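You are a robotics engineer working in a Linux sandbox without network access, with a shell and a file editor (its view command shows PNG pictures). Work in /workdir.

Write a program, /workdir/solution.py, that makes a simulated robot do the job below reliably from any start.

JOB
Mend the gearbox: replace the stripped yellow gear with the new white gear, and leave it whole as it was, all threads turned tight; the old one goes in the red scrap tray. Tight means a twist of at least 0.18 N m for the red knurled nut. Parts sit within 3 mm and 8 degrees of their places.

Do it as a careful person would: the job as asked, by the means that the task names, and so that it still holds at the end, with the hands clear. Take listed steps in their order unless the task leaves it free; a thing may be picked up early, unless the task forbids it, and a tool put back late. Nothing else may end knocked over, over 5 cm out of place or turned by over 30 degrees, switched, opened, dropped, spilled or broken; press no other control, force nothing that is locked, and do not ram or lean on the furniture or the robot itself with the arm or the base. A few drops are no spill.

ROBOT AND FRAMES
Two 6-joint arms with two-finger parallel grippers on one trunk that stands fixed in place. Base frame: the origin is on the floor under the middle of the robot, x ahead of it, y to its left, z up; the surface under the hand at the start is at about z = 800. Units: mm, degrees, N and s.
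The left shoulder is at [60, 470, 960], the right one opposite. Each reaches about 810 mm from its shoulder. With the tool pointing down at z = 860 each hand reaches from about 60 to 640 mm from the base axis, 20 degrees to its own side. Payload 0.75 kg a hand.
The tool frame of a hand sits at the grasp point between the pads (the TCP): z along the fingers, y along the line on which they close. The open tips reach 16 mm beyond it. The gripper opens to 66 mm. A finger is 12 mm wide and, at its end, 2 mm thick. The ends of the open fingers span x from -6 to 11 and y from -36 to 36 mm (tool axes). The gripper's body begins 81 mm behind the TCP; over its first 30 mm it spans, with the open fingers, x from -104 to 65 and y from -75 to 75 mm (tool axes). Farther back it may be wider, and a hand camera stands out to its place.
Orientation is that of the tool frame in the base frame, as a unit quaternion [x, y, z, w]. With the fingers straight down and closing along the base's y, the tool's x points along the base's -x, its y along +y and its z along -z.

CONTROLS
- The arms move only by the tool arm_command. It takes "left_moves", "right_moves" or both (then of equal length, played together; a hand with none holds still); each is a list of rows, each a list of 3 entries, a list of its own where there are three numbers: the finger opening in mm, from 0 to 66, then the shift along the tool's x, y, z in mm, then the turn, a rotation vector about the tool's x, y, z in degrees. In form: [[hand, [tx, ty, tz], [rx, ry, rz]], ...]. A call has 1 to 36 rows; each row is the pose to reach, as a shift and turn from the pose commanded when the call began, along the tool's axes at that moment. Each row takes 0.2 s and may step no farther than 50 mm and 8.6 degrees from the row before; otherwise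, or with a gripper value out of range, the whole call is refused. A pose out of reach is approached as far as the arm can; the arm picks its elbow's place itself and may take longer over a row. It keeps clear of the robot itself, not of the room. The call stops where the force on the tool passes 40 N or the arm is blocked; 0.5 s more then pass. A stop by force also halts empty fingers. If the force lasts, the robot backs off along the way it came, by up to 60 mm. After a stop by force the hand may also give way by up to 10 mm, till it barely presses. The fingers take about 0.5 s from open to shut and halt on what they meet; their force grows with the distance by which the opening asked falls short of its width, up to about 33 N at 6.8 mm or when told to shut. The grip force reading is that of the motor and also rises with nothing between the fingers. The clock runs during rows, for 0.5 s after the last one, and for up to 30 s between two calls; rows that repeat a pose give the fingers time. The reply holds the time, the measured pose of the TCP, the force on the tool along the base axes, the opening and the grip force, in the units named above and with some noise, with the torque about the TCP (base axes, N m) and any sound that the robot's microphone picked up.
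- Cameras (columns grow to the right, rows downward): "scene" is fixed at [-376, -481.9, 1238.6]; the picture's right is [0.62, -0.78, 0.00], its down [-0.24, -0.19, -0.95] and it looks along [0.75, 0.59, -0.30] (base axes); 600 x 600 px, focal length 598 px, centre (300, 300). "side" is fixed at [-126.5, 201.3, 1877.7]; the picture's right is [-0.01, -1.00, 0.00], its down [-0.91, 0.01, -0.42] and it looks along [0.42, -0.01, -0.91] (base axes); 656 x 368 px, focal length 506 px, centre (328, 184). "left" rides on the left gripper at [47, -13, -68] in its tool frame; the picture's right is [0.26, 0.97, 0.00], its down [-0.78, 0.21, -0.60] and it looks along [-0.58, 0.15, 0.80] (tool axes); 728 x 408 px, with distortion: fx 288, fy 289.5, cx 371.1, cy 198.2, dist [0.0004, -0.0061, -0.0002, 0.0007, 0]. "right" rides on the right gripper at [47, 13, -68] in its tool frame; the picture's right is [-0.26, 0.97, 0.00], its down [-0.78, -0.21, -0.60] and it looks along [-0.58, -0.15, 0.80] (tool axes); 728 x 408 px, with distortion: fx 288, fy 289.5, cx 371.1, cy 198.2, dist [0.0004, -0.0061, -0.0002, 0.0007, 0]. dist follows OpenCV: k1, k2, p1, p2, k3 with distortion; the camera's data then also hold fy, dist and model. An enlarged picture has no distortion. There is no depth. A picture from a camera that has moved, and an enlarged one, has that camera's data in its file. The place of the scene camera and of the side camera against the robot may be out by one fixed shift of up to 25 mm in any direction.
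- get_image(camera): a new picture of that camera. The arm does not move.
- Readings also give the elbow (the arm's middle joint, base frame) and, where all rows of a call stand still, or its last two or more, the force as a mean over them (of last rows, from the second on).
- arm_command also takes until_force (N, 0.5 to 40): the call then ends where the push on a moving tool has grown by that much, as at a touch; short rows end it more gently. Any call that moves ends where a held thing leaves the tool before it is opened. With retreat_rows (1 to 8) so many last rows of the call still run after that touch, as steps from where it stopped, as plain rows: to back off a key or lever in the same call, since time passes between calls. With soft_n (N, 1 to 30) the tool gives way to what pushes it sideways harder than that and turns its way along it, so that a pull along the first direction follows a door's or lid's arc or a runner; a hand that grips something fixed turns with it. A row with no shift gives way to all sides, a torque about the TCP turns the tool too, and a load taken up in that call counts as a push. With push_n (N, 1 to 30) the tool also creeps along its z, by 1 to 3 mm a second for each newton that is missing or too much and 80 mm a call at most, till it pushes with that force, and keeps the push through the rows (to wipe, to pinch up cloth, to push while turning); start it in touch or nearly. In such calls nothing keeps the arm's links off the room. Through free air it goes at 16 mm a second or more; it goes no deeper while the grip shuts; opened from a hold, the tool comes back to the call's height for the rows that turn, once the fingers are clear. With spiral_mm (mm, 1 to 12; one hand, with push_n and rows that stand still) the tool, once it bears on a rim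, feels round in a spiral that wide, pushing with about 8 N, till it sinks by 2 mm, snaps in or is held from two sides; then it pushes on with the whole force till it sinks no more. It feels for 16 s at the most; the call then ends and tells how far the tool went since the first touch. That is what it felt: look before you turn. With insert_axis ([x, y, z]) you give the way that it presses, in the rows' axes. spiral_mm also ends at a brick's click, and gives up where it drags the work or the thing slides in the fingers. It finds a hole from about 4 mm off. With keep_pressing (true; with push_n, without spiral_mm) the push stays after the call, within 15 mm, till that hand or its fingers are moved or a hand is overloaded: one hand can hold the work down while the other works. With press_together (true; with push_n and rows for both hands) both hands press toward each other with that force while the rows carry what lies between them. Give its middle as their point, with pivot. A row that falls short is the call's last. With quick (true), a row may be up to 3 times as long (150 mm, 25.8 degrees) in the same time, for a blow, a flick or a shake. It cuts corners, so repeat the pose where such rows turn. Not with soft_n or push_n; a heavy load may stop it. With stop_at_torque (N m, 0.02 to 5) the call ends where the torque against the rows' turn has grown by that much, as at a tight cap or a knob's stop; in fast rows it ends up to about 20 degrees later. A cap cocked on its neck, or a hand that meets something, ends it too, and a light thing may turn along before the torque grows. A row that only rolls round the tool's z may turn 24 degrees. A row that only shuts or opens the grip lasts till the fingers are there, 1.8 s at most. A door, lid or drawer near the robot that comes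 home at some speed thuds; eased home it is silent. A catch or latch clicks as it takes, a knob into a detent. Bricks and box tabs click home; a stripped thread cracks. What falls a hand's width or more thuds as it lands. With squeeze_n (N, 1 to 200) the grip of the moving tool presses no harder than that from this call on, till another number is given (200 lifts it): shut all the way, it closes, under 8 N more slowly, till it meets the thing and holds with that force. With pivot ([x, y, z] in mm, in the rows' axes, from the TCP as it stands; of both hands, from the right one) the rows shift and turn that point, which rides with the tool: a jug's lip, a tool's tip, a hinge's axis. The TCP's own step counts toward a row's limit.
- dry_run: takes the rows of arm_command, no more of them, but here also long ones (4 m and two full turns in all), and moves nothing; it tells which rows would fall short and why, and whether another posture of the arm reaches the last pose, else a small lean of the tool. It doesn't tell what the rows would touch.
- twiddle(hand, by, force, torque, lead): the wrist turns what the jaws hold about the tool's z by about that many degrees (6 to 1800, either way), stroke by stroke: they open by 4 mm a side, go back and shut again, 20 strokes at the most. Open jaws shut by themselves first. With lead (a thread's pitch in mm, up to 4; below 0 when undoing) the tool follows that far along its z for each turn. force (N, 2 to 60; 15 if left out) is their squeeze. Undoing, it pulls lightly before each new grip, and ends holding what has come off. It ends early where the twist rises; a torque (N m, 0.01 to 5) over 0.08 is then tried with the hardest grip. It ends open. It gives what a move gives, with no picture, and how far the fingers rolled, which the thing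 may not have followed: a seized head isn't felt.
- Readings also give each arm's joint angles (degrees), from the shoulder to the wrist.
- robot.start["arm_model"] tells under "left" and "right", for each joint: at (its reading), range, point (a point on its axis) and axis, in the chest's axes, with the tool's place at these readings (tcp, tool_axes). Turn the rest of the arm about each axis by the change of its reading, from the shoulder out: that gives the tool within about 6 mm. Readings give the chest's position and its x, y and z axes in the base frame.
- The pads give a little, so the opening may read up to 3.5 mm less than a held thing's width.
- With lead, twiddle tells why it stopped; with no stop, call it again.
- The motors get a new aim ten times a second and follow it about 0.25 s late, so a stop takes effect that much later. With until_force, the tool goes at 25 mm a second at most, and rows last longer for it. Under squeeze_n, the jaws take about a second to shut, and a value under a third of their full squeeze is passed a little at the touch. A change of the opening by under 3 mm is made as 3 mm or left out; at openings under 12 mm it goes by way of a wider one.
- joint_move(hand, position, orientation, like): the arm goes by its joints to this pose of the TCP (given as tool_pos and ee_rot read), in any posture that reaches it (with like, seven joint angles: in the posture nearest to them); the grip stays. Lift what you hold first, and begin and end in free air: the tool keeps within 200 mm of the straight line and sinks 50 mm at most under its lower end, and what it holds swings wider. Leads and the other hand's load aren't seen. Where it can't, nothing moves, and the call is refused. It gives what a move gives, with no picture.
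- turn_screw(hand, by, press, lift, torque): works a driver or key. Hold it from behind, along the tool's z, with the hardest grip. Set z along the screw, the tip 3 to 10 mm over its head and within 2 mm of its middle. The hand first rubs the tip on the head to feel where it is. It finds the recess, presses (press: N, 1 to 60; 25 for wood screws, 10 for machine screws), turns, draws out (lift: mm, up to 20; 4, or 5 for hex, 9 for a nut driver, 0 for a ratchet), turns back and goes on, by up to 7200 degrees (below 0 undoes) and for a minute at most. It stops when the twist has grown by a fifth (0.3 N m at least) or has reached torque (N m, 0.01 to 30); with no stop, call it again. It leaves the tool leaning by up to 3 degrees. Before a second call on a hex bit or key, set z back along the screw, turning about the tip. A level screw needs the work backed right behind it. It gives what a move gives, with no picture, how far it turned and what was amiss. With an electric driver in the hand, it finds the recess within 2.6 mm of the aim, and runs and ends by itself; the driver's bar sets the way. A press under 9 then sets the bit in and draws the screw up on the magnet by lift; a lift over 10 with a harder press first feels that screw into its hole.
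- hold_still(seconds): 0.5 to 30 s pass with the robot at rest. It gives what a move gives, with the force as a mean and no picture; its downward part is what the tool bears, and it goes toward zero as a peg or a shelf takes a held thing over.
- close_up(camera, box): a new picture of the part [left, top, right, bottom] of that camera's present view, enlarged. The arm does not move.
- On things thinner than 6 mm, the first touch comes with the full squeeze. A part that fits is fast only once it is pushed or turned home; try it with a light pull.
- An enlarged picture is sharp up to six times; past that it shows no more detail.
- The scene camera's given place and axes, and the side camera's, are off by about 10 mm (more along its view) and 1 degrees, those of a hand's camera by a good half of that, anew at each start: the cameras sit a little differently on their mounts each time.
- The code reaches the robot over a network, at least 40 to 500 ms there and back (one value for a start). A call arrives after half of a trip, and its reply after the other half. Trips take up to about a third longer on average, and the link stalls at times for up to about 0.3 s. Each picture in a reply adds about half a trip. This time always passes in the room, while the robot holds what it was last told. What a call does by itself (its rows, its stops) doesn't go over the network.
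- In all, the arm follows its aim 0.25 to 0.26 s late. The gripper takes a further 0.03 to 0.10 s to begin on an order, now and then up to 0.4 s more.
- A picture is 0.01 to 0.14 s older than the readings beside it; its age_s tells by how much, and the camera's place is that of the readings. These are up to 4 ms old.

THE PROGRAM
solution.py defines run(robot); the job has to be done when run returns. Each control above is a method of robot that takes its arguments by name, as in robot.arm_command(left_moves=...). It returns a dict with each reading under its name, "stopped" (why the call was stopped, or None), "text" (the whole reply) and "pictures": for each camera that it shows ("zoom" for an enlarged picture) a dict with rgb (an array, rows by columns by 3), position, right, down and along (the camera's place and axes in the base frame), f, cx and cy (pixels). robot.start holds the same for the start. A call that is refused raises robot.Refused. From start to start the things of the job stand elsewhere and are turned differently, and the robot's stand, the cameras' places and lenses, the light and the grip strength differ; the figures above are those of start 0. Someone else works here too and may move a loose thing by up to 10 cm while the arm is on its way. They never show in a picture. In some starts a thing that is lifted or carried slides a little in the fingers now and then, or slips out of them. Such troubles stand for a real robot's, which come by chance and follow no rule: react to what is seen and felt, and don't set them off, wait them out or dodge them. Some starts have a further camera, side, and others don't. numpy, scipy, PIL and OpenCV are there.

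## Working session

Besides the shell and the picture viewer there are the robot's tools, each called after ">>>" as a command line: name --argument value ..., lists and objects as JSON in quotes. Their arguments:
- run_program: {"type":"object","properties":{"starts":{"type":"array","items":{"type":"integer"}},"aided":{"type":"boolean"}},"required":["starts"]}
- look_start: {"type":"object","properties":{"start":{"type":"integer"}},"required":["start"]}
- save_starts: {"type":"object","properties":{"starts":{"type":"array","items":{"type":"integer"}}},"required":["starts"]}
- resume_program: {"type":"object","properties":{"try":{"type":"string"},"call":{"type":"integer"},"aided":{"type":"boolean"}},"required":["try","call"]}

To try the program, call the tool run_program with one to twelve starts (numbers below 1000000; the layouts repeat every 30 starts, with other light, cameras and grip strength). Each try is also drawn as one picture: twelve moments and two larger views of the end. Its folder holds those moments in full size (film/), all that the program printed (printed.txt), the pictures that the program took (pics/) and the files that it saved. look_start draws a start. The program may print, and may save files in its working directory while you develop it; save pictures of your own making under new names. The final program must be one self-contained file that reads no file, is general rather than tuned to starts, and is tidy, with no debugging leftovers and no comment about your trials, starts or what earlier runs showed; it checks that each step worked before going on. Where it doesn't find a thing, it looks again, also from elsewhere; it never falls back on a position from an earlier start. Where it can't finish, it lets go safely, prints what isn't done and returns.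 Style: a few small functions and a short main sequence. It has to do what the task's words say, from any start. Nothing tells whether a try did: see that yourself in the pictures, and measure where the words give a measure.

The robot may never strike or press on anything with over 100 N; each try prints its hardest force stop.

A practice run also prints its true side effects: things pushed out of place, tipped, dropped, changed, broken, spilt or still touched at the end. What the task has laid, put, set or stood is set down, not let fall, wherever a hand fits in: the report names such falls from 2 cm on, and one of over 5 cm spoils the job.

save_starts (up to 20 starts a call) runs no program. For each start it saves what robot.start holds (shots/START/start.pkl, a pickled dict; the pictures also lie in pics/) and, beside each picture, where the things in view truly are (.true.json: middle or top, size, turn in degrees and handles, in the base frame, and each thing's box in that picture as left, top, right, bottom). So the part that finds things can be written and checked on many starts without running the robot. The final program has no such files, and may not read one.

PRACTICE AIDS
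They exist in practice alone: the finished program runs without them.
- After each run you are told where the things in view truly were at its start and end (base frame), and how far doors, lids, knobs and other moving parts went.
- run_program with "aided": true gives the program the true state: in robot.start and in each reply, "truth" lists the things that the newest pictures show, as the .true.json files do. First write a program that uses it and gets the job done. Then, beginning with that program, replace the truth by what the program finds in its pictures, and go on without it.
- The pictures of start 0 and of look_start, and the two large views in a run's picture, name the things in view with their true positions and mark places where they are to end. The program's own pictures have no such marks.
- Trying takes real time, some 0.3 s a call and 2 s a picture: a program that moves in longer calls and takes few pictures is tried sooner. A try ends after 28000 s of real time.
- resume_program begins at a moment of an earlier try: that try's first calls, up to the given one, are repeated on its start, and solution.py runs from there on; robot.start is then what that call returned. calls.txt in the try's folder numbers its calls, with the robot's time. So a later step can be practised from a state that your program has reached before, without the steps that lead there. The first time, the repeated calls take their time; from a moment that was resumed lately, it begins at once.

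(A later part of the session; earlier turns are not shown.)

>>> run_program --starts '[0,20]' --aided true

```text
start 0: the program ran to its end; ended at 1413 s after 903 calls; force stops 0; side effects: none; picture: runs/019_start0/film.png
truly, at the start (base frame, mm): gearbox housing middle [392.0, -71.0, 854.0], turned -102.0 degrees; black gear middle [398.0, -41.0, 853.0], turned -102.0 degrees; white gear middle [316.0, 196.0, 818.0], turned 83.0 degrees; blue gear middle [386.0, -100.0, 871.0], turned -102.0 degrees; bridge bar middle [392.0, -71.0, 886.0], turned -102.0 degrees; red knurled nut middle [392.0, -71.0, 898.0], turned -102.0 degrees; stripped yellow gear middle [392.0, -71.0, 862.0], turned -102.0 degrees; scrap top [390.0, -239.0, 813.0], turned -90.0 degrees; plywood work board middle [372.0, 1.0, 804.0], turned -90.0 degrees; red scrap tray middle [390.0, -239.0, 820.0], turned -90.0 degrees; blue motor shaft middle [640.0, 114.0, 835.0], turned to 0.0 degrees (shut 0.0, open 360.0); blue turntable motor middle [657.0, 127.0, 817.0], turned 38.0 degrees; big cardboard offcut middle [595.0, 319.0, 802.0], turned -88.0 degrees; super glue tube middle [599.0, -298.0, 805.0], turned 118.0 degrees; black cross connector middle [628.0, -162.0, 810.0], turned -74.0 degrees; super glue tube cap middle [626.0, -284.0, 806.0], turned 118.0 degrees
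truly, at the end (base frame, mm): gearbox housing middle [366.0, -78.0, 854.0], turned -108.0 degrees; black gear middle [374.0, -50.0, 853.0], turned -108.0 degrees; white gear middle [365.0, -79.0, 862.0], turned -63.0 degrees; blue gear middle [356.0, -107.0, 871.0], turned -61.0 degrees; bridge bar middle [366.0, -79.0, 886.0], turned -108.0 degrees; red knurled nut middle [366.0, -78.0, 898.0], turned 99.0 degrees; stripped yellow gear middle [394.0, -241.0, 822.0], turned -93.0 degrees; scrap top [389.0, -239.0, 813.0], turned -90.0 degrees; gearbox leaflet middle [371.0, 542.0, 933.0], turned -88.0 degrees; red scrap tray middle [389.0, -239.0, 820.0], turned -90.0 degrees
truly, parts that move: blue motor shaft turns from 0 (shut) to 360 (open) degrees: 0 at the start, 0 to 0 on the way, 0 at the end; multimeter dial turns from -48 (shut) to 48 (open) degrees: -48 at the start, -48 to -48 on the way, -48 at the end
 y6.2 t0.3) F[ 3.5  3.7 -0.4] M-0.20 w25.4
871  roll 3 j5 -130.4 (370.5 -73.4 909.5 y3.5 t0.4) F[-2.  -4.   0.2] M-0.33 w25.2
872  roll 3 j5 -127.2 (370.8 -73.4 909.5 y0.3 t0.5) F[2.7 3.3 1.8] M-0.36 w25.2
873  roll 3 j5 -124.5 (370.3 -73.5 909.5 y-2.3 t0.3) F[-0.3  0.3  0.4] M-0.37 w25.2
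874  roll 3 j5 -121.6 (370.3 -73.5 909.5 y-5.2 t0.3) F[ 0.1 -1.9  0.3] M-0.45 w25.2
875  roll 3 j5 -118.5 (370.4 -73.6 909.5 y-8.3 t0.4) F[4.5 2.7 0.6] M-0.49 w25.2
876  roll 3 j5 -115.7 (370.8 -73.9 909.7 y-11.1 t0.5) F[ 0.  -1.9  0.1] M-0.44 w25.2
880  STOPPED stopped in row 2 (right hand): the torque grew by the amount asked; the commanded pose is now the measured one
880  roll 280 j5 -137.6 (372.4 -72.7 909.7 y10.5 t0.9) F[ 2.6  4.4 -0.2] M0.29 w24.5
881  roll 3 j5 -136.1 (372.7 -72.8 909.7 y9.2 t1.0) F[2.6 1.9 0.2] M-0.24 w24.2
882  roll 3 j5 -132.9 (373.4 -72.8 909.7 y5.9 t1.0) F[ 2.6 -1.   0.1] M-0.38 w24.0
883  roll 3 j5 -130.4 (373.8 -72.9 909.8 y3.4 t1.1) F[ 0.6 -1.8  0.5] M-0.41 w24.0
884  roll 3 j5 -126.9 (374.6 -73.4 909.9 y-0.0 t1.1) F[ 3.7  1.6 -0.3] M-0.35 w23.8
885  roll 3 j5 -124.2 (375.3 -73.8 909.6 y-2.9 t1.2) F[ 4.8  4.4 -0.1] M-0.49 w23.8
886  roll 3 j5 -120.8 (376.0 -74.5 909.8 y-6.4 t1.2) F[3.8 2.6 0.8] M-0.21 w23.0
887  roll 3 j5 -117.3 (376.6 -75.5 909.6 y-9.9 t1.1) F[5.5 4.5 0.8] M-0.04 w22.1
888  roll 3 j5 -114.8 (377.1 -75.9 909.5 y-12.7 t1.2) F[6.9 4.  2.2] M-0.15 w21.6
892  STOPPED stopped in row 3 (right hand): the torque grew by the amount asked; the commanded pose is now the measured one
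892  roll 280 j5 -135.0 (374.8 -72.3 909.6 y8.0 t1.4) F[4.7 4.3 0.5] M0.10 w23.0
893  roll 3 j5 -133.3 (375.1 -72.5 909.6 y6.3 t1.3) F[ 2.9  0.8 -0.3] M-0.35 w22.8
894  roll 3 j5 -129.9 (375.5 -72.8 909.8 y3.0 t1.5) F[ 1.1 -0.4 -0.6] M-0.34 w22.6
895  roll 3 j5 -127.0 (376.0 -73.4 909.7 y0.1 t1.4) F[ 0.4 -2.2  0.2] M-0.25 w22.3
896  STOPPED stopped in row 1 (right hand): the held thing left the tool; the commanded pose is now the measured one
896  roll 3 j5 -123.6 (384.5 -75.9 911.0 y-4.4 t2.3) F[ 1.3  1.9 -0.1] M-0.02 w0.0
897  roll 3 j5 -121.0 (384.5 -75.9 911.0 y-7.1 t2.2) F[ 2.1  2.2 -0.4] M-0.08 w0.0
898  roll 3 j5 -117.9 (384.6 -75.8 911.0 y-10.2 t2.4) F[2.4 0.5 0.6] M-0.06 w0.0
899  roll 3 j5 -114.8 (384.7 -75.8 911.0 y-13.2 t2.4) F[1.9 1.3 1.2] M-0.06 w0.0
900  roll 3 j5 -112.0 (384.5 -76.8 911.8 y-15.9 t2.2) F[-2.8 -5.4 -1.3] M-0.04 w0.0
stopped: it does not work, try after try. Not done: tighten the nut
calls 903 pictures 89 real 2238 s cpu 105

start 20: the program ran to its end; ended at 242 s after 77 calls; force stops 0; side effects: none; picture: runs/019_start20/film.png
truly, at the start (base frame, mm): gearbox housing middle [391.0, 4.0, 854.0], turned -95.0 degrees; black gear middle [394.0, 33.0, 853.0], turned -95.0 degrees; white gear middle [415.0, 146.0, 818.0], turned -98.0 degrees; blue gear middle [389.0, -26.0, 871.0], turned -95.0 degrees; bridge bar middle [391.0, 4.0, 886.0], turned -95.0 degrees; red knurled nut middle [391.0, 4.0, 898.0], turned -95.0 degrees; stripped yellow gear middle [391.0, 4.0, 862.0], turned -95.0 degrees; scrap top [404.0, -190.0, 813.0], turned -89.0 degrees; plywood work board middle [380.0, 49.0, 804.0], turned -89.0 degrees; red scrap tray middle [404.0, -190.0, 820.0], turned -89.0 degrees; blue motor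 shaft middle [640.0, 164.0, 835.0], turned to 0.0 degrees (shut 0.0, open 360.0); super glue tube middle [599.0, -248.0, 805.0], turned 118.0 degrees; blue turntable motor middle [657.0, 178.0, 817.0], turned 38.0 degrees; black cross connector middle [628.0, -112.0, 810.0], turned -74.0 degrees; super glue tube cap middle [626.0, -234.0, 806.0], turned 118.0 degrees; cardboard disc middle [699.0, 51.0, 804.0], turned -90.0 degrees
truly, at the end (base frame, mm): gearbox housing middle [391.0, 4.0, 854.0], turned -95.0 degrees; black gear middle [394.0, 33.0, 853.0], turned -95.0 degrees; white gear middle [415.0, 146.0, 818.0], turned -98.0 degrees; blue gear middle [389.0, -26.0, 871.0], turned -95.0 degrees; bridge bar middle [391.0, 3.0, 886.0], turned -95.0 degrees; red knurled nut middle [391.0, 4.0, 904.0], turned -104.0 degrees; stripped yellow gear middle [391.0, 4.0, 862.0], turned -95.0 degrees; scrap top [404.0, -190.0, 813.0], turned -89.0 degrees; gearbox leaflet middle [390.0, 602.0, 933.0], turned -88.0 degrees; red scrap tray middle [404.0, -190.0, 820.0], turned -89.0 degrees
truly, parts that move: blue motor shaft turns from 0 (shut) to 360 (open) degrees: 0 at the start, 0 to 0 on the way, 0 at the end
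]
 21  spots wood 0.93[382  54  88]
 21  candidates -> housing 0.72[388   4  84] 0.66[384   6  82] 0.51[380  20  89] 0.33[372  16  68]
 24  spots slate 0.55[390  12  84]
 24  find -> box 0.88 (387.7 11.4 811.8 y-95.0 t1.5) d[-2.3 -0.6  2.8]
 24  level -> right lean [-1.   1.1  0. ] rise -1.9
 24  spots wood 0.93[382  54  88]
 24  candidates -> tray 1.26[ 402 -186   92] 1.25[ 400 -186   92] 1.18[ 400 -184   92] 1.08[ 396 -184    0] 1.05[ 408 -184    0]
 24  candidates -> white 1.30[420 148   0] 1.30[424 148   0] 1.30[418 146   0] 1.15[408 152   0] 0.80[464  40   0]
 24  survey -> board (382.0 54.0 809.0 y88.7 t0.0) ends [-685, 345] housing (388.1 6.3 809.0 y-95.0 t0.0)T(391 4 809 y-95 t0 @24) tray (402.0 -186.0 809.0 y92.0 t0.0)T(404 -190 809 y-89 t0 @24) white (420.0 148.0 809.0 y0.0 t0.0)T(415 146 809 y-98 t0 @24)
done: find the parts
 29  find -> box 0.82 (394.8 6.3 809.9 y-96.2 t0.4) d[6.7 0.  0.9]
 29  level -> left lean [-2.4 -1.6  0. ] rise 0.7
 30  find -> nut 0.90 (395.4 6.8 890.2 y-94.2 t0.3) d[-0.2  0.2  0.2]
 30  check_mounted -> nut [-0.2  0.2  0.2  0.3 -0.   0. ] T(391 4 890 y-95 t0 @30) T(391 4 809 y-95 t0 @30)
 38  roll -280 j5 -139.2 (395.2 6.2 909.4 y-95.7 t0.3) F[ 3.9 -6.4  2.2] M0.08 w25.7
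 42  roll -280 j5 -139.6 (395.2 6.0 912.2 y-95.1 t0.4) F[ 2.2 -4.3  2.6] M0.10 w25.2
 46  roll -280 j5 -139.1 (395.5 6.5 911.1 y-95.7 t0.1) F[-1.1  0.8  1.2] M0.05 w25.7
 50  roll -280 j5 -139.6 (395.5 7.5 910.1 y-95.1 t0.3) F[-3.8  4.8 -0.8] M0.12 w25.9
 54  roll -280 j5 -139.3 (395.5 6.6 913.1 y-95.4 t0.3) F[-4.2  6.2 -0.4] M0.08 w25.2
 58  roll -280 j5 -139.6 (395.2 6.2 911.5 y-95.1 t0.2) F[-6.3  9.1 -0.1] M0.10 w25.4
 62  roll -280 j5 -139.5 (395.4 6.8 911.9 y-95.2 t0.3) F[-2.6  4.4  0.9] M0.11 w25.9
 66  roll -280 j5 -139.9 (395.0 6.5 911.6 y-94.9 t0.3) F[-2.6  3.7  0.2] M0.06 w25.2
 70  roll -280 j5 -139.7 (395.1 5.9 912.0 y-95.1 t0.2) F[ 0.1 -0.2  0.8] M0.06 w25.2
 74  find -> box 0.86 (395.0 6.7 809.1 y-96.2 t0.1) d[-0.6 -0.   0.1]
 74  level -> left lean [-2.4 -1.7  0. ] rise 0.6
 75  find -> nut 0.90 (394.9 6.7 896.0 y-88.2 t0.2) d[-0.4  0.2  6. ]
 75  check_mounted -> nut [-0.4  0.2  6.   0.1 -0.1 -0. ] T(391 4 896 y-104 t0 @75) T(391 4 809 y-95 t0 @75)
done: undo the nut
stopped: no hand can bring the nut to a free spot. Not done: put the nut aside; put the bar aside; put the blue gear aside; scrap the yellow gear; fit the white gear; refit the blue gear; refit the bar; put the nut on; tighten the nut
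calls 77 pictures 12 real 314 s cpu 56
```

```bash
cd /workdir; awk '/take white/{p=1} p' runs/019_start0/printed.txt | cut -c1-170 | head -135
```

```text
142  take white left tool (314.9 193.1 823.8 y135.0 t20.0) T(316 196 809 y83 t0 @142)
147   spots grey 1.28[314 196   0] 0.66[232 192   0] 0.49[224 102   0]
148   find -> white 0.92 (314.3 196.3 808.9 y8.9 t0.7) d[ 0.3  0.3 -0.1]
150   spots grey 1.24[358 110   0] 0.66[234 104   0]
151   find -> white 0.93 (359.6 108.2 807.6 y5.7 t0.8) d[ 1.6 -1.8 -1.4]
151   MISSING None [953, 945]
151  take white right tool (358.7 107.3 824.4 y-135.0 t20.0) T(359 108 809 y80 t0 @151)
156   spots grey 0.95[358 114   0]
157   find -> white 0.95 (355.8 113.2 810.9 y3.9 t0.5) d[-2.2 -0.8  3.3]
159   spots grey 1.29[354 112   0]
160   find -> white 0.88 (355.1 113.2 811.4 y4.5 t0.5) d[1.1 1.2 0.5]
165   reach_round -> part (355.1 113.2 811.4 y0.0 t0.0) tool (353.9 113.5 829.8 y-135.1 t20.3) T(359 108 809 y80 t0 @165)
167   move err [-0.5 -1.  -5.  -0.5  0.2  0.1] F[ 1.2  2.3 -2.8] M-0.06 w43.2 slack 10
167  take -> F[ 1.2  2.3 -2.8] M-0.06 w43.2
167  slip_on white
171   find -> white 0.75 (386.9 -78.8 920.6 y37.8 t0.6) d[-0.2  1.2  2. ]
171   held white (5.8 -0.1 17.5 y-133.1 t20.1) change [-1.8  0.4 -1.5 -0.1 -0.4  0. ]
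171   find -> box 0.91 (390.2 -68.0 809.2 y-101.7 t0.5) d[-2.1 -0.6  0.2]
171   level -> right lean [1.7 0.2 0. ] rise -0.4
175   feel_onto off [ 0.7  0.2  4.4  0.1  0.  -0.1]
176    touch [-0.3  0.5 -0.9  0.1  0.1 -0.1] F[-0.1 -0.1  3.3] M0.04 w43.2
177    touch [-0.1  0.1 -1.   0.2 -0.   0.1] F[-1.3 -1.2 -1.4] M0.01 w43.2
178    touch [-1.  -0.8 -6.2 -0.1  0.3  0.1] F[-2.  -0.9 -2.2] M0.07 w43.2
178   feel_onto -> True
179   move err [-0.1  0.4  2.5  0.  -0.1  0.2] F[-3.1 -3.5  0.6] M-0.05 w43.2 slack 132
180   release -> (391.7 -65.7 853.1 y33.3 t0.6)
183   find -> box 0.83 (391.7 -67.0 808.1 y-101.5 t0.3) d[ 0.3  0.5 -0.9]
183   level -> right lean [1.7 0.5 0. ] rise 0.6
184   find -> white 0.76 (391.4 -68.2 853.1 y-82.0 t0.2) d[ 0.1 -0.7  0.1]
184   check_mounted -> white [ 0.1 -0.7  0.1  0.2 -0.1 -0. ] T(393 -71 853 y113 t0 @184) T(392 -71 809 y-102 t0 @184)
done: fit the white gear
184  take blue right tool (315.0 32.7 825.4 y-60.0 t0.0) T(318 26 809 y-30 t0 @184)
186   spots blue 1.23[318  30   0]
187   find -> blue 0.81 (317.4 29.3 809.9 y-25.8 t0.5) d[-0.6 -0.7  1. ]
189   spots blue 1.21[316  30   0]
190   find -> blue 0.85 (316.5 30.2 809.9 y-25.2 t0.4) d[ 0.5  0.2 -0. ]
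192   reach_round -> part (316.5 30.2 809.9 y-30.0 t0.0) tool (315.9 32.5 826.5 y-60.1 t0.1) T(318 26 809 y-30 t0 @192)
194   move err [ 0.4 -0.4 -4.2 -0.5  0.1  0.1] F[ 0.7  0.5 -1.9] M-0.04 w43.4 slack 32
194  take -> F[ 0.7  0.5 -1.9] M-0.04 w43.4
194  slip_on blue
198   find -> blue 0.84 (382.3 -105.3 922.7 y-66.8 t0.3) d[0.4 0.8 0.2]
198   held blue (2.4 -0.2 16.6 y-30.2 t0.4) change [-0.8 -0.2 -0.2  0.2  0.1 -0. ]
198   find -> box 0.80 (393.0 -68.0 810.3 y-101.6 t0.2) d[ 1.7 -0.5  1.3]
198   level -> right lean [1.6 0.7 0. ] rise -0.5
200   feel_onto off [-0.4  0.9  3.9 -0.1  0.1  0. ]
201    touch [-1.   0.5 -5.1  0.1  0.1  0.1] F[ 2.4  1.5 -2.9] M0.02 w43.4
201   feel_onto -> True
202   move err [-0.5  0.2  3.   0.1 -0.1  0. ] F[-3.4 -4.7 -1.4] M-0.05 w43.4 slack 94
203   release -> (385.8 -96.6 861.9 y-71.6 t0.5)
206   find -> box 0.80 (393.2 -68.3 809.0 y-101.8 t0.3) d[ 0.4  0.2 -0. ]
206   level -> right lean [1.9 0.7 0. ] rise -0.6
207   find -> blue 0.79 (386.4 -97.5 861.3 y-97.0 t0.2) d[-0.2 -0.4 -0.7]
207   check_mounted -> blue [-0.2 -0.4 -0.7 -0.1 -0.2  0. ] T(386 -100 862 y-72 t0 @207) T(392 -71 809 y-102 t0 @207)
done: refit the blue gear
207  take bar right tool (435.0 -402.2 818.4 y-90.0 t0.0) T(435 -404 800 y-91 t0 @207)
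209   spots grey 0.91[ 436 -406   88]
209   find -> bar 0.89 (435.9 -407.2 803.9 y-90.4 t1.8) d[-0.1 -1.2  2.5]
211   spots grey 0.91[ 434 -406   88]
211   find -> bar 0.90 (435.1 -404.7 801.0 y-90.0 t1.3) d[ 1.1  1.3 -2.9]
214   reach_round -> part (435.1 -404.7 801.0 y-90.0 t0.0) tool (434.4 -400.7 817.7 y-89.8 t0.3) T(435 -404 800 y-91 t0 @214)
216   move err [ 0.7  1.7  0.9  0.3 -0.3  0.2] F[ 2.   0.5 -0.8] M-0.02 w21.6 slack 212
216  take -> F[ 2.   0.5 -0.8] M-0.02 w21.6
216  slip_on bar
219   find -> bar 0.95 (413.8 -81.0 921.3 y-102.1 t2.2) d[ 0.1  1.2 -1.1]
219   held bar (3.4 -0.2 18.1 y0.1 t1.7) change [-1.2  0.2  1.1  1.5 -0.2  0.2]
219   find -> box 0.72 (393.5 -69.6 813.3 y-102.1 t0.2) d[ 0.7 -1.8  4.3]
219   level -> right lean [2.  0.9 0. ] rise -5.0
222   feel_onto off [ 0.7 -0.7  4.7 -0.1 -0.1 -0. ]
223    touch [ 0.4 -1.5 -3.5 -0.4  0.1 -0.1] F[-3.7 -4.8 -2.7] M0.03 w21.6
223   feel_onto -> True
223   feel_onto off [ 0.4 -1.5  6.  -0.4  0.1 -0.1]
224    touch [ 2.5  1.   5.5  0.5 -0.5 -0.1] F[2.6 2.9 8.2] M0.05 w21.6
225    touch [ 2.6  1.   5.6  0.9 -0.9 -0.2] F[1.2 2.  5.3] M-0.02 w21.6
226    touch [ 2.5  0.5  5.8  0.9 -1.  -0.2] F[5.8 6.4 6.4] M-0.04 w21.6
227    touch [ 1.4 -0.4  5.5  0.8 -1.  -0.4] F[-3.2 -2.   0.7] M0.05 w21.6
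228    touch [ 1.2 -0.4  5.5  0.9 -1.  -0.4] F[7.  5.7 7.3] M-0.01 w21.6
229    touch [-0.  -2.   5.5  0.5 -0.7 -0.4] F[-3.1 -5.1  1.3] M-0.06 w21.6
230    touch [ 0.9  0.   5.4  0.5 -0.7 -0.4] F[ 0.  -1.8  5.6] M0.01 w21.6
231    touch [ 0.7 -0.1  5.4  0.9 -1.  -0.4] F[2.6 1.7 3.7] M-0.00 w21.6
232    touch [-2.1  1.1 -1.6 -0.1 -0.2 -0. ] F[2.2 4.2 0.2] M0.02 w21.6
233    touch [-2.   1.3 -3.8  0.1 -0.2 -0. ] F[5.6 7.3 0. ] M0.05 w21.6
233   feel_onto -> True
234   move err [ 0.4  0.5 -0.2 -0.1  0.1 -0. ] F[-2.  -1.7 -0.9] M0.02 w21.6 slack 60
235   release -> (392.7 -68.2 877.8 y-102.1 t0.0)
238   find -> box 0.86 (391.9 -68.2 804.3 y-102.1 t0.4) d[-1.1  1.5 -4.7]
238   level -> right lean [1.6 0.8 0. ] rise -0.3
238   find -> bar 0.91 (392.5 -69.5 882.9 y-102.2 t1.3) d[-0.2 -0.8  1.9]
238   check_mounted -> bar [-0.2 -0.8  1.9 -1.2 -0.4 -0.2] T(393 -71 881 y-102 t0 @238) T(392 -71 809 y-102 t0 @238)
238   MISSING None [1029]
238  take bar right tool (393.3 -65.8 899.9 y-102.1 t0.0) T(393 -71 881 y-102 t0 @238)
239   find -> box 0.83 (392.4 -70.4 808.4 y-102.0 t0.6) d[-0.3 -1.6 -0.6]
239   level -> right lean [2.  0.3 0. ] rise 0.3
245   reach_round -> part (392.5 -68.9 882.9 y-102.1 t0.0) tool (392.2 -67.0 898.5 y-102.2 t0.4) T(393 -71 881 y-102 t0 @245)
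247   move err [-0.1 -0.6  0.1 -0.1 -0.1  0. ] F[ 0.7  0.8 -1.4] M0.03 w21.4 slack 55
247  take -> F[ 0.7  0.8 -1.4] M0.03 w21.4
247  slip_on bar
250   find -> bar 0.94 (412.4 -84.9 921.2 y-102.3 t1.6) d[-0.2  0.6 -0.4]
250   held bar (1.1 -0.2 16.2 y-0.1 t2.0) change [-0.6  0.4  0.4  1.7 -0.4  0.1]
250   find -> box 0.84 (393.4 -68.6 813.2 y-102.0 t0.2) d[0.9 0.2 4.2]
250   level -> right lean [1.8 0.2 0. ] rise -3.8
252   feel_onto off [-0.1 -0.2  2.4 -0.3  0.2  0.1]
253    touch [-1.4 -0.  -6.6 -0.   0.2 -0.1] F[ 0.3  0.1 -0.8] M0.01 w21.4
253   feel_onto -> True
253   feel_onto off [-1.4 -0.   2.9 -0.   0.2 -0.1]
254    touch [-0.9  1.1 -6.5  0.1  0.1 -0. ] F[ 5.3  7.2 -1.3] M0.02 w21.4
254   feel_onto -> True
255   move err [-0.8 -0.2  0.5  0.  -0.   0. ] F[-2.9 -4.2 -1.7] M0.06 w21.4 slack 56
256   release -> (392.9 -67.9 878.6 y-102.0 t0.2)
259   find -> box 0.93 (393.0 -67.6 806.2 y-101.8 t0.4) d[-0.8  1.2 -2.8]
259   level -> right lean [1.6 0.5 0. ] rise -1.0
259   find -> bar 0.94 (392.7 -69.0 882.4 y-102.0 t1.3) d[-0.2 -0.6  1.4]
259   check_mounted -> bar [-0.2 -0.6  1.4 -1.  -0.8 -0.2] T(393 -71 881 y-102 t0 @259) T(392 -71 809 y-102 t0 @259)
done: refit the bar
259  take nut right tool (315.4 -360.1 820.8 y-119.7 t0.0) T(315 -360 800 y138 t0 @259)
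261   spots red 1.26[ 316 -362    0] 0.74[ 350 -276    0] 0.61[ 400 -276    0]
262   find -> nut 0.78 (316.5 -361.7 801.6 y-114.7 t0.3) d[0.5 0.3 0.3]
264   spots red 1.22[ 314 -360    0] 0.73[ 348 -274    0] 0.61[ 394 -274    0]
265   find -> nut 0.80 (315.1 -359.7 800.3 y-114.2 t0.0) d[ 1.1  0.3 -1.3]
267   reach_round -> part (315.1 -359.7 800.3 y-119.7 t0.0) tool (314.7 -359.6 819.5 y-119.6 t0.2) T(315 -360 800 y138 t0 @267)
269   move err [ 1.7  0.7  3.1  0.2 -0.4 -0. ] F[0.1 0.1 0.7] M0.04 w25.2 slack 311
269  take -> F[0.1 0.1 0.7] M0.04 w25.2
269  slip_on nut
273   find -> nut 0.97 (396.7 -80.1 915.0 y-96.5 t0.9) d[ 1.   1.8 -1.3]
273   held nut (-1.1 -0.1 20.5 y0.1 t0.2) change [-2.  -0.6  1.3  0.1 -0.4  0. ]
273   find -> box 0.95 (392.8 -69.4 808.6 y-101.9 t0.6) d[-0.  -1.  -0.4]
273   level -> right lean [2.1 0.2 0. ] rise -0.7
277   feel_onto off [ 0.2  0.2  4.5  0.  -0.   0. ]
278    touch [ 0.8  0.4 -0.4  0.2 -0.2  0.1] F[4.  5.8 1.3] M0.02 w25.2
279    touch [-0.3  0.6 -3.   0.2 -0.   0.1] F[ 1.9  3.2 -2.2] M-0.00 w25.2
279   feel_onto -> True
280   move err [-0.2  0.2  2.7  0.1 -0.2  0. ] F[0.5 2.5 0.9] M0.11 w25.2 slack 59
281   release -> (392.0 -67.6 896.0 y-101.9 t0.2)
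284   find -> box 0.81 (392.0 -68.5 809.0 y-101.9 t0.4) d[-0.5 -0.4  0. ]
284   level -> right lean [ 1.8 -0.1  0. ] rise -0.7
285   find -> nut 0.89 (392.5 -67.7 896.2 y-96.4 t0.7) d[-0.4  0.7  6.2]
```

```bash
cd /workdir && cat mk.sh && wc -l src/*.py && cat src/a_geo.py src/b_parts.py
```

```text
cd /workdir
if [ "$1" = final ]; then cat src/[a-y]_*.py > solution.py; else cat src/*.py > solution.py; fi
python3 -m py_compile solution.py && wc -l solution.py
  149 src/a_geo.py
  110 src/b_parts.py
  182 src/c_see.py
  232 src/d_arm.py
  488 src/e_job.py
   84 src/z_debug.py
 1245 total
"""Mend the gearbox: take it apart, scrap the yellow gear, fit the white one and build it up again.

Things are found by colour and then measured by fitting their edges in the hand cameras' pictures.
Units are mm and degrees; poses are 4 x 4 matrices in the base frame.
"""
from collections import namedtuple

import cv2
import numpy as np
from numpy.linalg import inv, norm
from scipy.spatial import ConvexHull
from scipy.spatial.transform import Rotation


class Missing(Exception):
    """Things are not as they were thought to be; if one is named, it has to be looked for round a place."""

    def __init__(self, name=None, place=None):
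        self.name, self.place = name, place


class Stuck(Exception):
    """The job cannot go on."""


# ---------------------------------------------------------------- poses

def pose(shift=(0, 0, 0), turn=(0, 0, 0)):
    m = np.eye(4)
    m[:3, :3], m[:3, 3] = Rotation.from_rotvec(turn, degrees=True).as_matrix(), shift
    return m


def flat(x, y, z, yaw=0.0):
    return pose((x, y, z), (0, 0, yaw))


def up(height):
    return pose((0, 0, height))


def spin(yaw):
    return pose(turn=(0, 0, yaw))


def from_axes(axes, shift):
    return pose(shift, Rotation.from_matrix(np.transpose(axes)).as_rotvec(degrees=True))


def turn_of(m):
    return Rotation.from_matrix(m[:3, :3]).as_rotvec(degrees=True)


def yaw_of(m):
    return np.degrees(np.arctan2(m[1, 0], m[0, 0]))


def tilt_of(m):
    return np.degrees(np.arccos(np.clip(m[2, 2], -1, 1)))


def gap_between(a, b):
    """Shift and turn that take pose a to pose b."""
    return np.r_[b[:3, 3] - a[:3, 3], turn_of(b @ inv(a))]


def wrap(angle, period=360.0):
    return (angle + period / 2) % period - period / 2


def apply(m, points):
    return np.asarray(points, float) @ m[:3, :3].T + m[:3, 3]


def unit(v):
    return v / (norm(v, axis=-1, keepdims=True) + 1e-9)


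def circle(radius, z, x=0.0, y=0.0, n=24):
    a = np.arange(n) * 2 * np.pi / n
    return np.c_[x + radius * np.cos(a), y + radius * np.sin(a), np.full(n, z)]


def lattice(xs, ys, zs):
    return np.stack(np.meshgrid(xs, ys, zs, indexing='ij'), -1).reshape(-1, 3).astype(float)


def span(half, step):
    return np.arange(-(half // step), half // step + 1) * step


# ---------------------------------------------------------------- shapes

class Shape:
    """Edge samples to look for, and convex solids that hide what lies behind them."""

    def __init__(self, *solids):
        self.edges = np.zeros((0, 9))       # point, tangent, outward radius of a rounded edge
        self.solids, self.planes = [], []
        for points in solids:
            self.solid(points)

    def line(self, a, b, bulge=(0, 0, 0), step=2.0):
        a, b = np.array(a, float), np.array(b, float)
        n = max(1, round(norm(b - a) / step))
        points = a + (np.arange(n)[:, None] + 0.5) / n * (b - a)
        self.edges = np.r_[self.edges, np.c_[points, np.tile(np.r_[unit(b - a), bulge], (n, 1))]]

    def loop(self, points, step=2.0):
        for a, b in zip(points, np.roll(points, -1, 0)):
            self.line(a, b, step=step)

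    def solid(self, points):
        self.solids.append(points)
        self.planes.append(np.unique(ConvexHull(points).equations.round(5), axis=0))

    def drum(self, radius, z0, z1, x=0.0):
        self.solid(np.r_[circle(radius, z0, x, n=16), circle(radius, z1, x, n=16)])

    def rod(self, radius, z0, z1, x=0.0):
        for side in (1, -1):
            self.line((x, 0, z0), (x, 0, z1), (0, 0, side * radius), 1.5)
        self.drum(radius, z0, z1, x)

    def add(self, other, place):
        points, tangents, bulge = np.split(other.edges, 3, 1)
        turn = place[:3, :3].T
        self.edges = np.r_[self.edges, np.c_[apply(place, points), tangents @ turn, bulge @ turn]]
        for points in other.solids:
            self.solid(apply(place, points))
        return self

    def outline(self, eye):
        """The edge points and tangents that show from the eye; a rounded edge does only as a silhouette."""
        points, tangents, bulge = np.split(self.edges, 3, 1)
        side = np.cross(tangents, unit(points - eye))
        radius = norm(bulge, axis=1)
        facing = np.sum((unit(side) + tangents) * unit(bulge), 1)
        shows = (norm(side, axis=1) > 0.25) & ((radius == 0) | (np.abs(facing) > 0.72))
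        points = points + unit(side) * (np.sign(facing) * radius)[:, None]
        for planes in self.planes:
            start = points @ planes[:, :3].T + planes[:, 3] + 0.35
            rate = (eye - points) @ planes[:, :3].T
            t = -start / np.where(np.abs(rate) < 1e-9, 1e-9, rate)
            shows &= np.where(rate < 0, t, 0).max(1).clip(0) >= np.where(rate >= 0, t, 1).min(1).clip(None, 1)
        return points[shows], tangents[shows]

    def clearance(self, points):
        return min((points @ planes[:, :3].T + planes[:, 3]).max(1).min() for planes in self.planes)


# ---------------------------------------------------------------- what the things look like

def finger_edges(opening):
    s = Shape()
    for k in (1, -1):
        for a, b, step in (((8, -0.1, 15.55), (-1.26, -0.1, 15.55), 0.8), ((-1.26, -0.1, 15.55), (-17.42, 4.32, -30), 1.6),
                           ((8.7, 2.13, 15), (14.84, 14.96, -15), 1.6)):
            s.line(*(np.array([a, b]) + [0, opening / 2, 0]) * [1, k, 1], step=step)
    return s


def finger_solids(opening):
    finger = np.r_[lattice((-1.3, 8.7), (0, 2), 15.5), lattice((-12, 15), (3, 15), -15),
                   lattice((-20, 20), (5, 26), -38), lattice((-26, 27), (6, 32), -62)]
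    return [(finger + [0, opening / 2, 0]) * [1, k, 1] for k in (1, -1)]


def hand_shape(opening):
    return Shape(*finger_solids(opening), lattice((-35, 35), (-76, 76), (-200, -76)),
                 lattice((-104, 0), (-30, 30), (-200, -81)), lattice((25, 65), (-28, 28), (-200, -55)))


def housing_shape():
    s = Shape(np.r_[lattice((-82, 82), (-37, 37), 33), lattice((-85, 85), (-37, 37), (2, 30)),
                    lattice((-82, 82), (-40, 40), (2, 30))])
    for k in (1, -1):
        s.line((-80, 37 * k, 30), (80, 37 * k, 30), (0, 2.12 * k, 2.12))
        s.line((82 * k, -35, 30), (82 * k, 35, 30), (2.12 * k, 0, 2.12))
        s.rod(6, 35, 71, 68 * k)
        s.loop(circle(5.9, 71.3, 68 * k), 3)
        for j in (1, -1):
            s.loop(circle(3, 33.6, 77 * k, 32 * j, 16))
            s.line((82 * k, 37 * j, 8), (82 * k, 37 * j, 28), (2.12 * k, 2.12 * j, 0))
    for x, z0, z1 in ((-68, 72, 80.5), (-30, 54, 79.5), (0, 45, 90), (30, 54, 80.5), (68, 72, 80.5)):
        s.rod(3, z0, z1 - 1.2, x)
        s.loop(circle(2.1, z1, x, n=12))
    s.rod(5, 35, 43, 0)
    s.rod(5, 35, 52, 30)
    return s


def box_shape(x, y, z):
    s = Shape(lattice((-x, x), (-y, y), (0, z)))
    for level in (0, z):
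        s.loop([(x, y, level), (-x, y, level), (-x, -y, level), (x, -y, level)])
    return s


def bar_shape():
    s = box_shape(79, 11, 9)
    for x in (-68, -30, 0, 30, 68):
        s.loop(circle(3.7, 9, x, n=16))
    return s


def cogs(n, root, tip, root_width, tip_width, z):
    r = np.array([root, tip, tip, root])
    a = np.arange(n)[:, None] * 2 * np.pi / n + np.array([-root_width, -tip_width, tip_width, root_width]) / r / 2
    return np.stack([r * np.cos(a), r * np.sin(a), np.full(a.shape, z)], -1).reshape(-1, 3)


def nut_shape():
    s = Shape()
    for z in (4, 16):
        s.loop(cogs(24, 13, 13.5, 2.63, 0.9, z))
    s.loop(circle(3.3, 16))
    s.drum(13.3, 4, 16)
    return s


def gear_shape(top):
    s = Shape()
    for z in (0, 8):
        s.loop(cogs(36, 21.25, 23.75, 2.7, 1.17, z), 1.5)
    s.loop(top, 1.5)
    s.loop(circle(3.3, 18))
    s.drum(23.3, 0, 7.9)
    s.drum(7.3, 8, 17.9)
    return s


DOWN = pose(turn=(0, 180, 0))


def grips(height, leans=(0,), yaws=(0,), pad=3.0):
    """Tool poses in a part's frame that put the pads on its sides."""
    return [spin(yaw) @ pose((0, 0, height - 12), (0, lean, 0)) @ DOWN @ pose((-pad, 0, -12))
            for lean in leans for yaw in yaws]


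# size: half length, half width and the height at which the outline is widest; pitch: the angle between teeth;
# width: what the grip reads on it; seat and tips: its place on the housing and the heights of what goes through it
Kind = namedtuple('Kind', 'shape colour size pitch width grips seat tips', defaults=[None] * 5)
PINION_GEAR, HUB_GEAR = gear_shape(cogs(12, 6.22, 8.72, 2.35, 1.24, 18)), gear_shape(circle(6.95, 18))
GEAR_SIZE, GEAR_GRIPS = (23, 23, 7), grips(16.5, span(20, 5))
KINDS = {
    'board': Kind(None, 'wood', (300, 100, 0)),
    'housing': Kind(housing_shape(), 'slate', (85, 40, 24)),
    'tray': Kind(box_shape(50, 55, 22), 'red', (50, 55, 17)),
    'black': Kind(PINION_GEAR, None, GEAR_SIZE, 30, seat=flat(-30, 0, 35)),
    'yellow': Kind(PINION_GEAR, 'yellow', GEAR_SIZE, 30, 43.5, GEAR_GRIPS, flat(0, 0, 44), (90,)),
    'white': Kind(PINION_GEAR, 'grey', GEAR_SIZE, 30, 43.5, GEAR_GRIPS, flat(0, 0, 44), (90,)),
    'blue': Kind(HUB_GEAR, 'blue', GEAR_SIZE, 10, 43.5, GEAR_GRIPS, flat(30, 0, 53), (80.5,)),
    'bar': Kind(bar_shape(), 'grey', (79, 11, 7), None, 21.4, grips(17, yaws=(0, 180)), flat(0, 0, 72), (90, 80.5)),
    'nut': Kind(nut_shape(), 'red', (13.5, 13.5, 11), 15, 25.5, grips(19.5, pad=0), flat(0, 0, 81), (90,)),
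}
BOARD_Z, BOARD_THICKNESS, TRAY_FLOOR = 809.0, 9.0, 4.0
NUT_FREE, NUT_LEAD = 87.3, 1.0      # the nut's height on the housing where its thread begins; its rise in a turn
```

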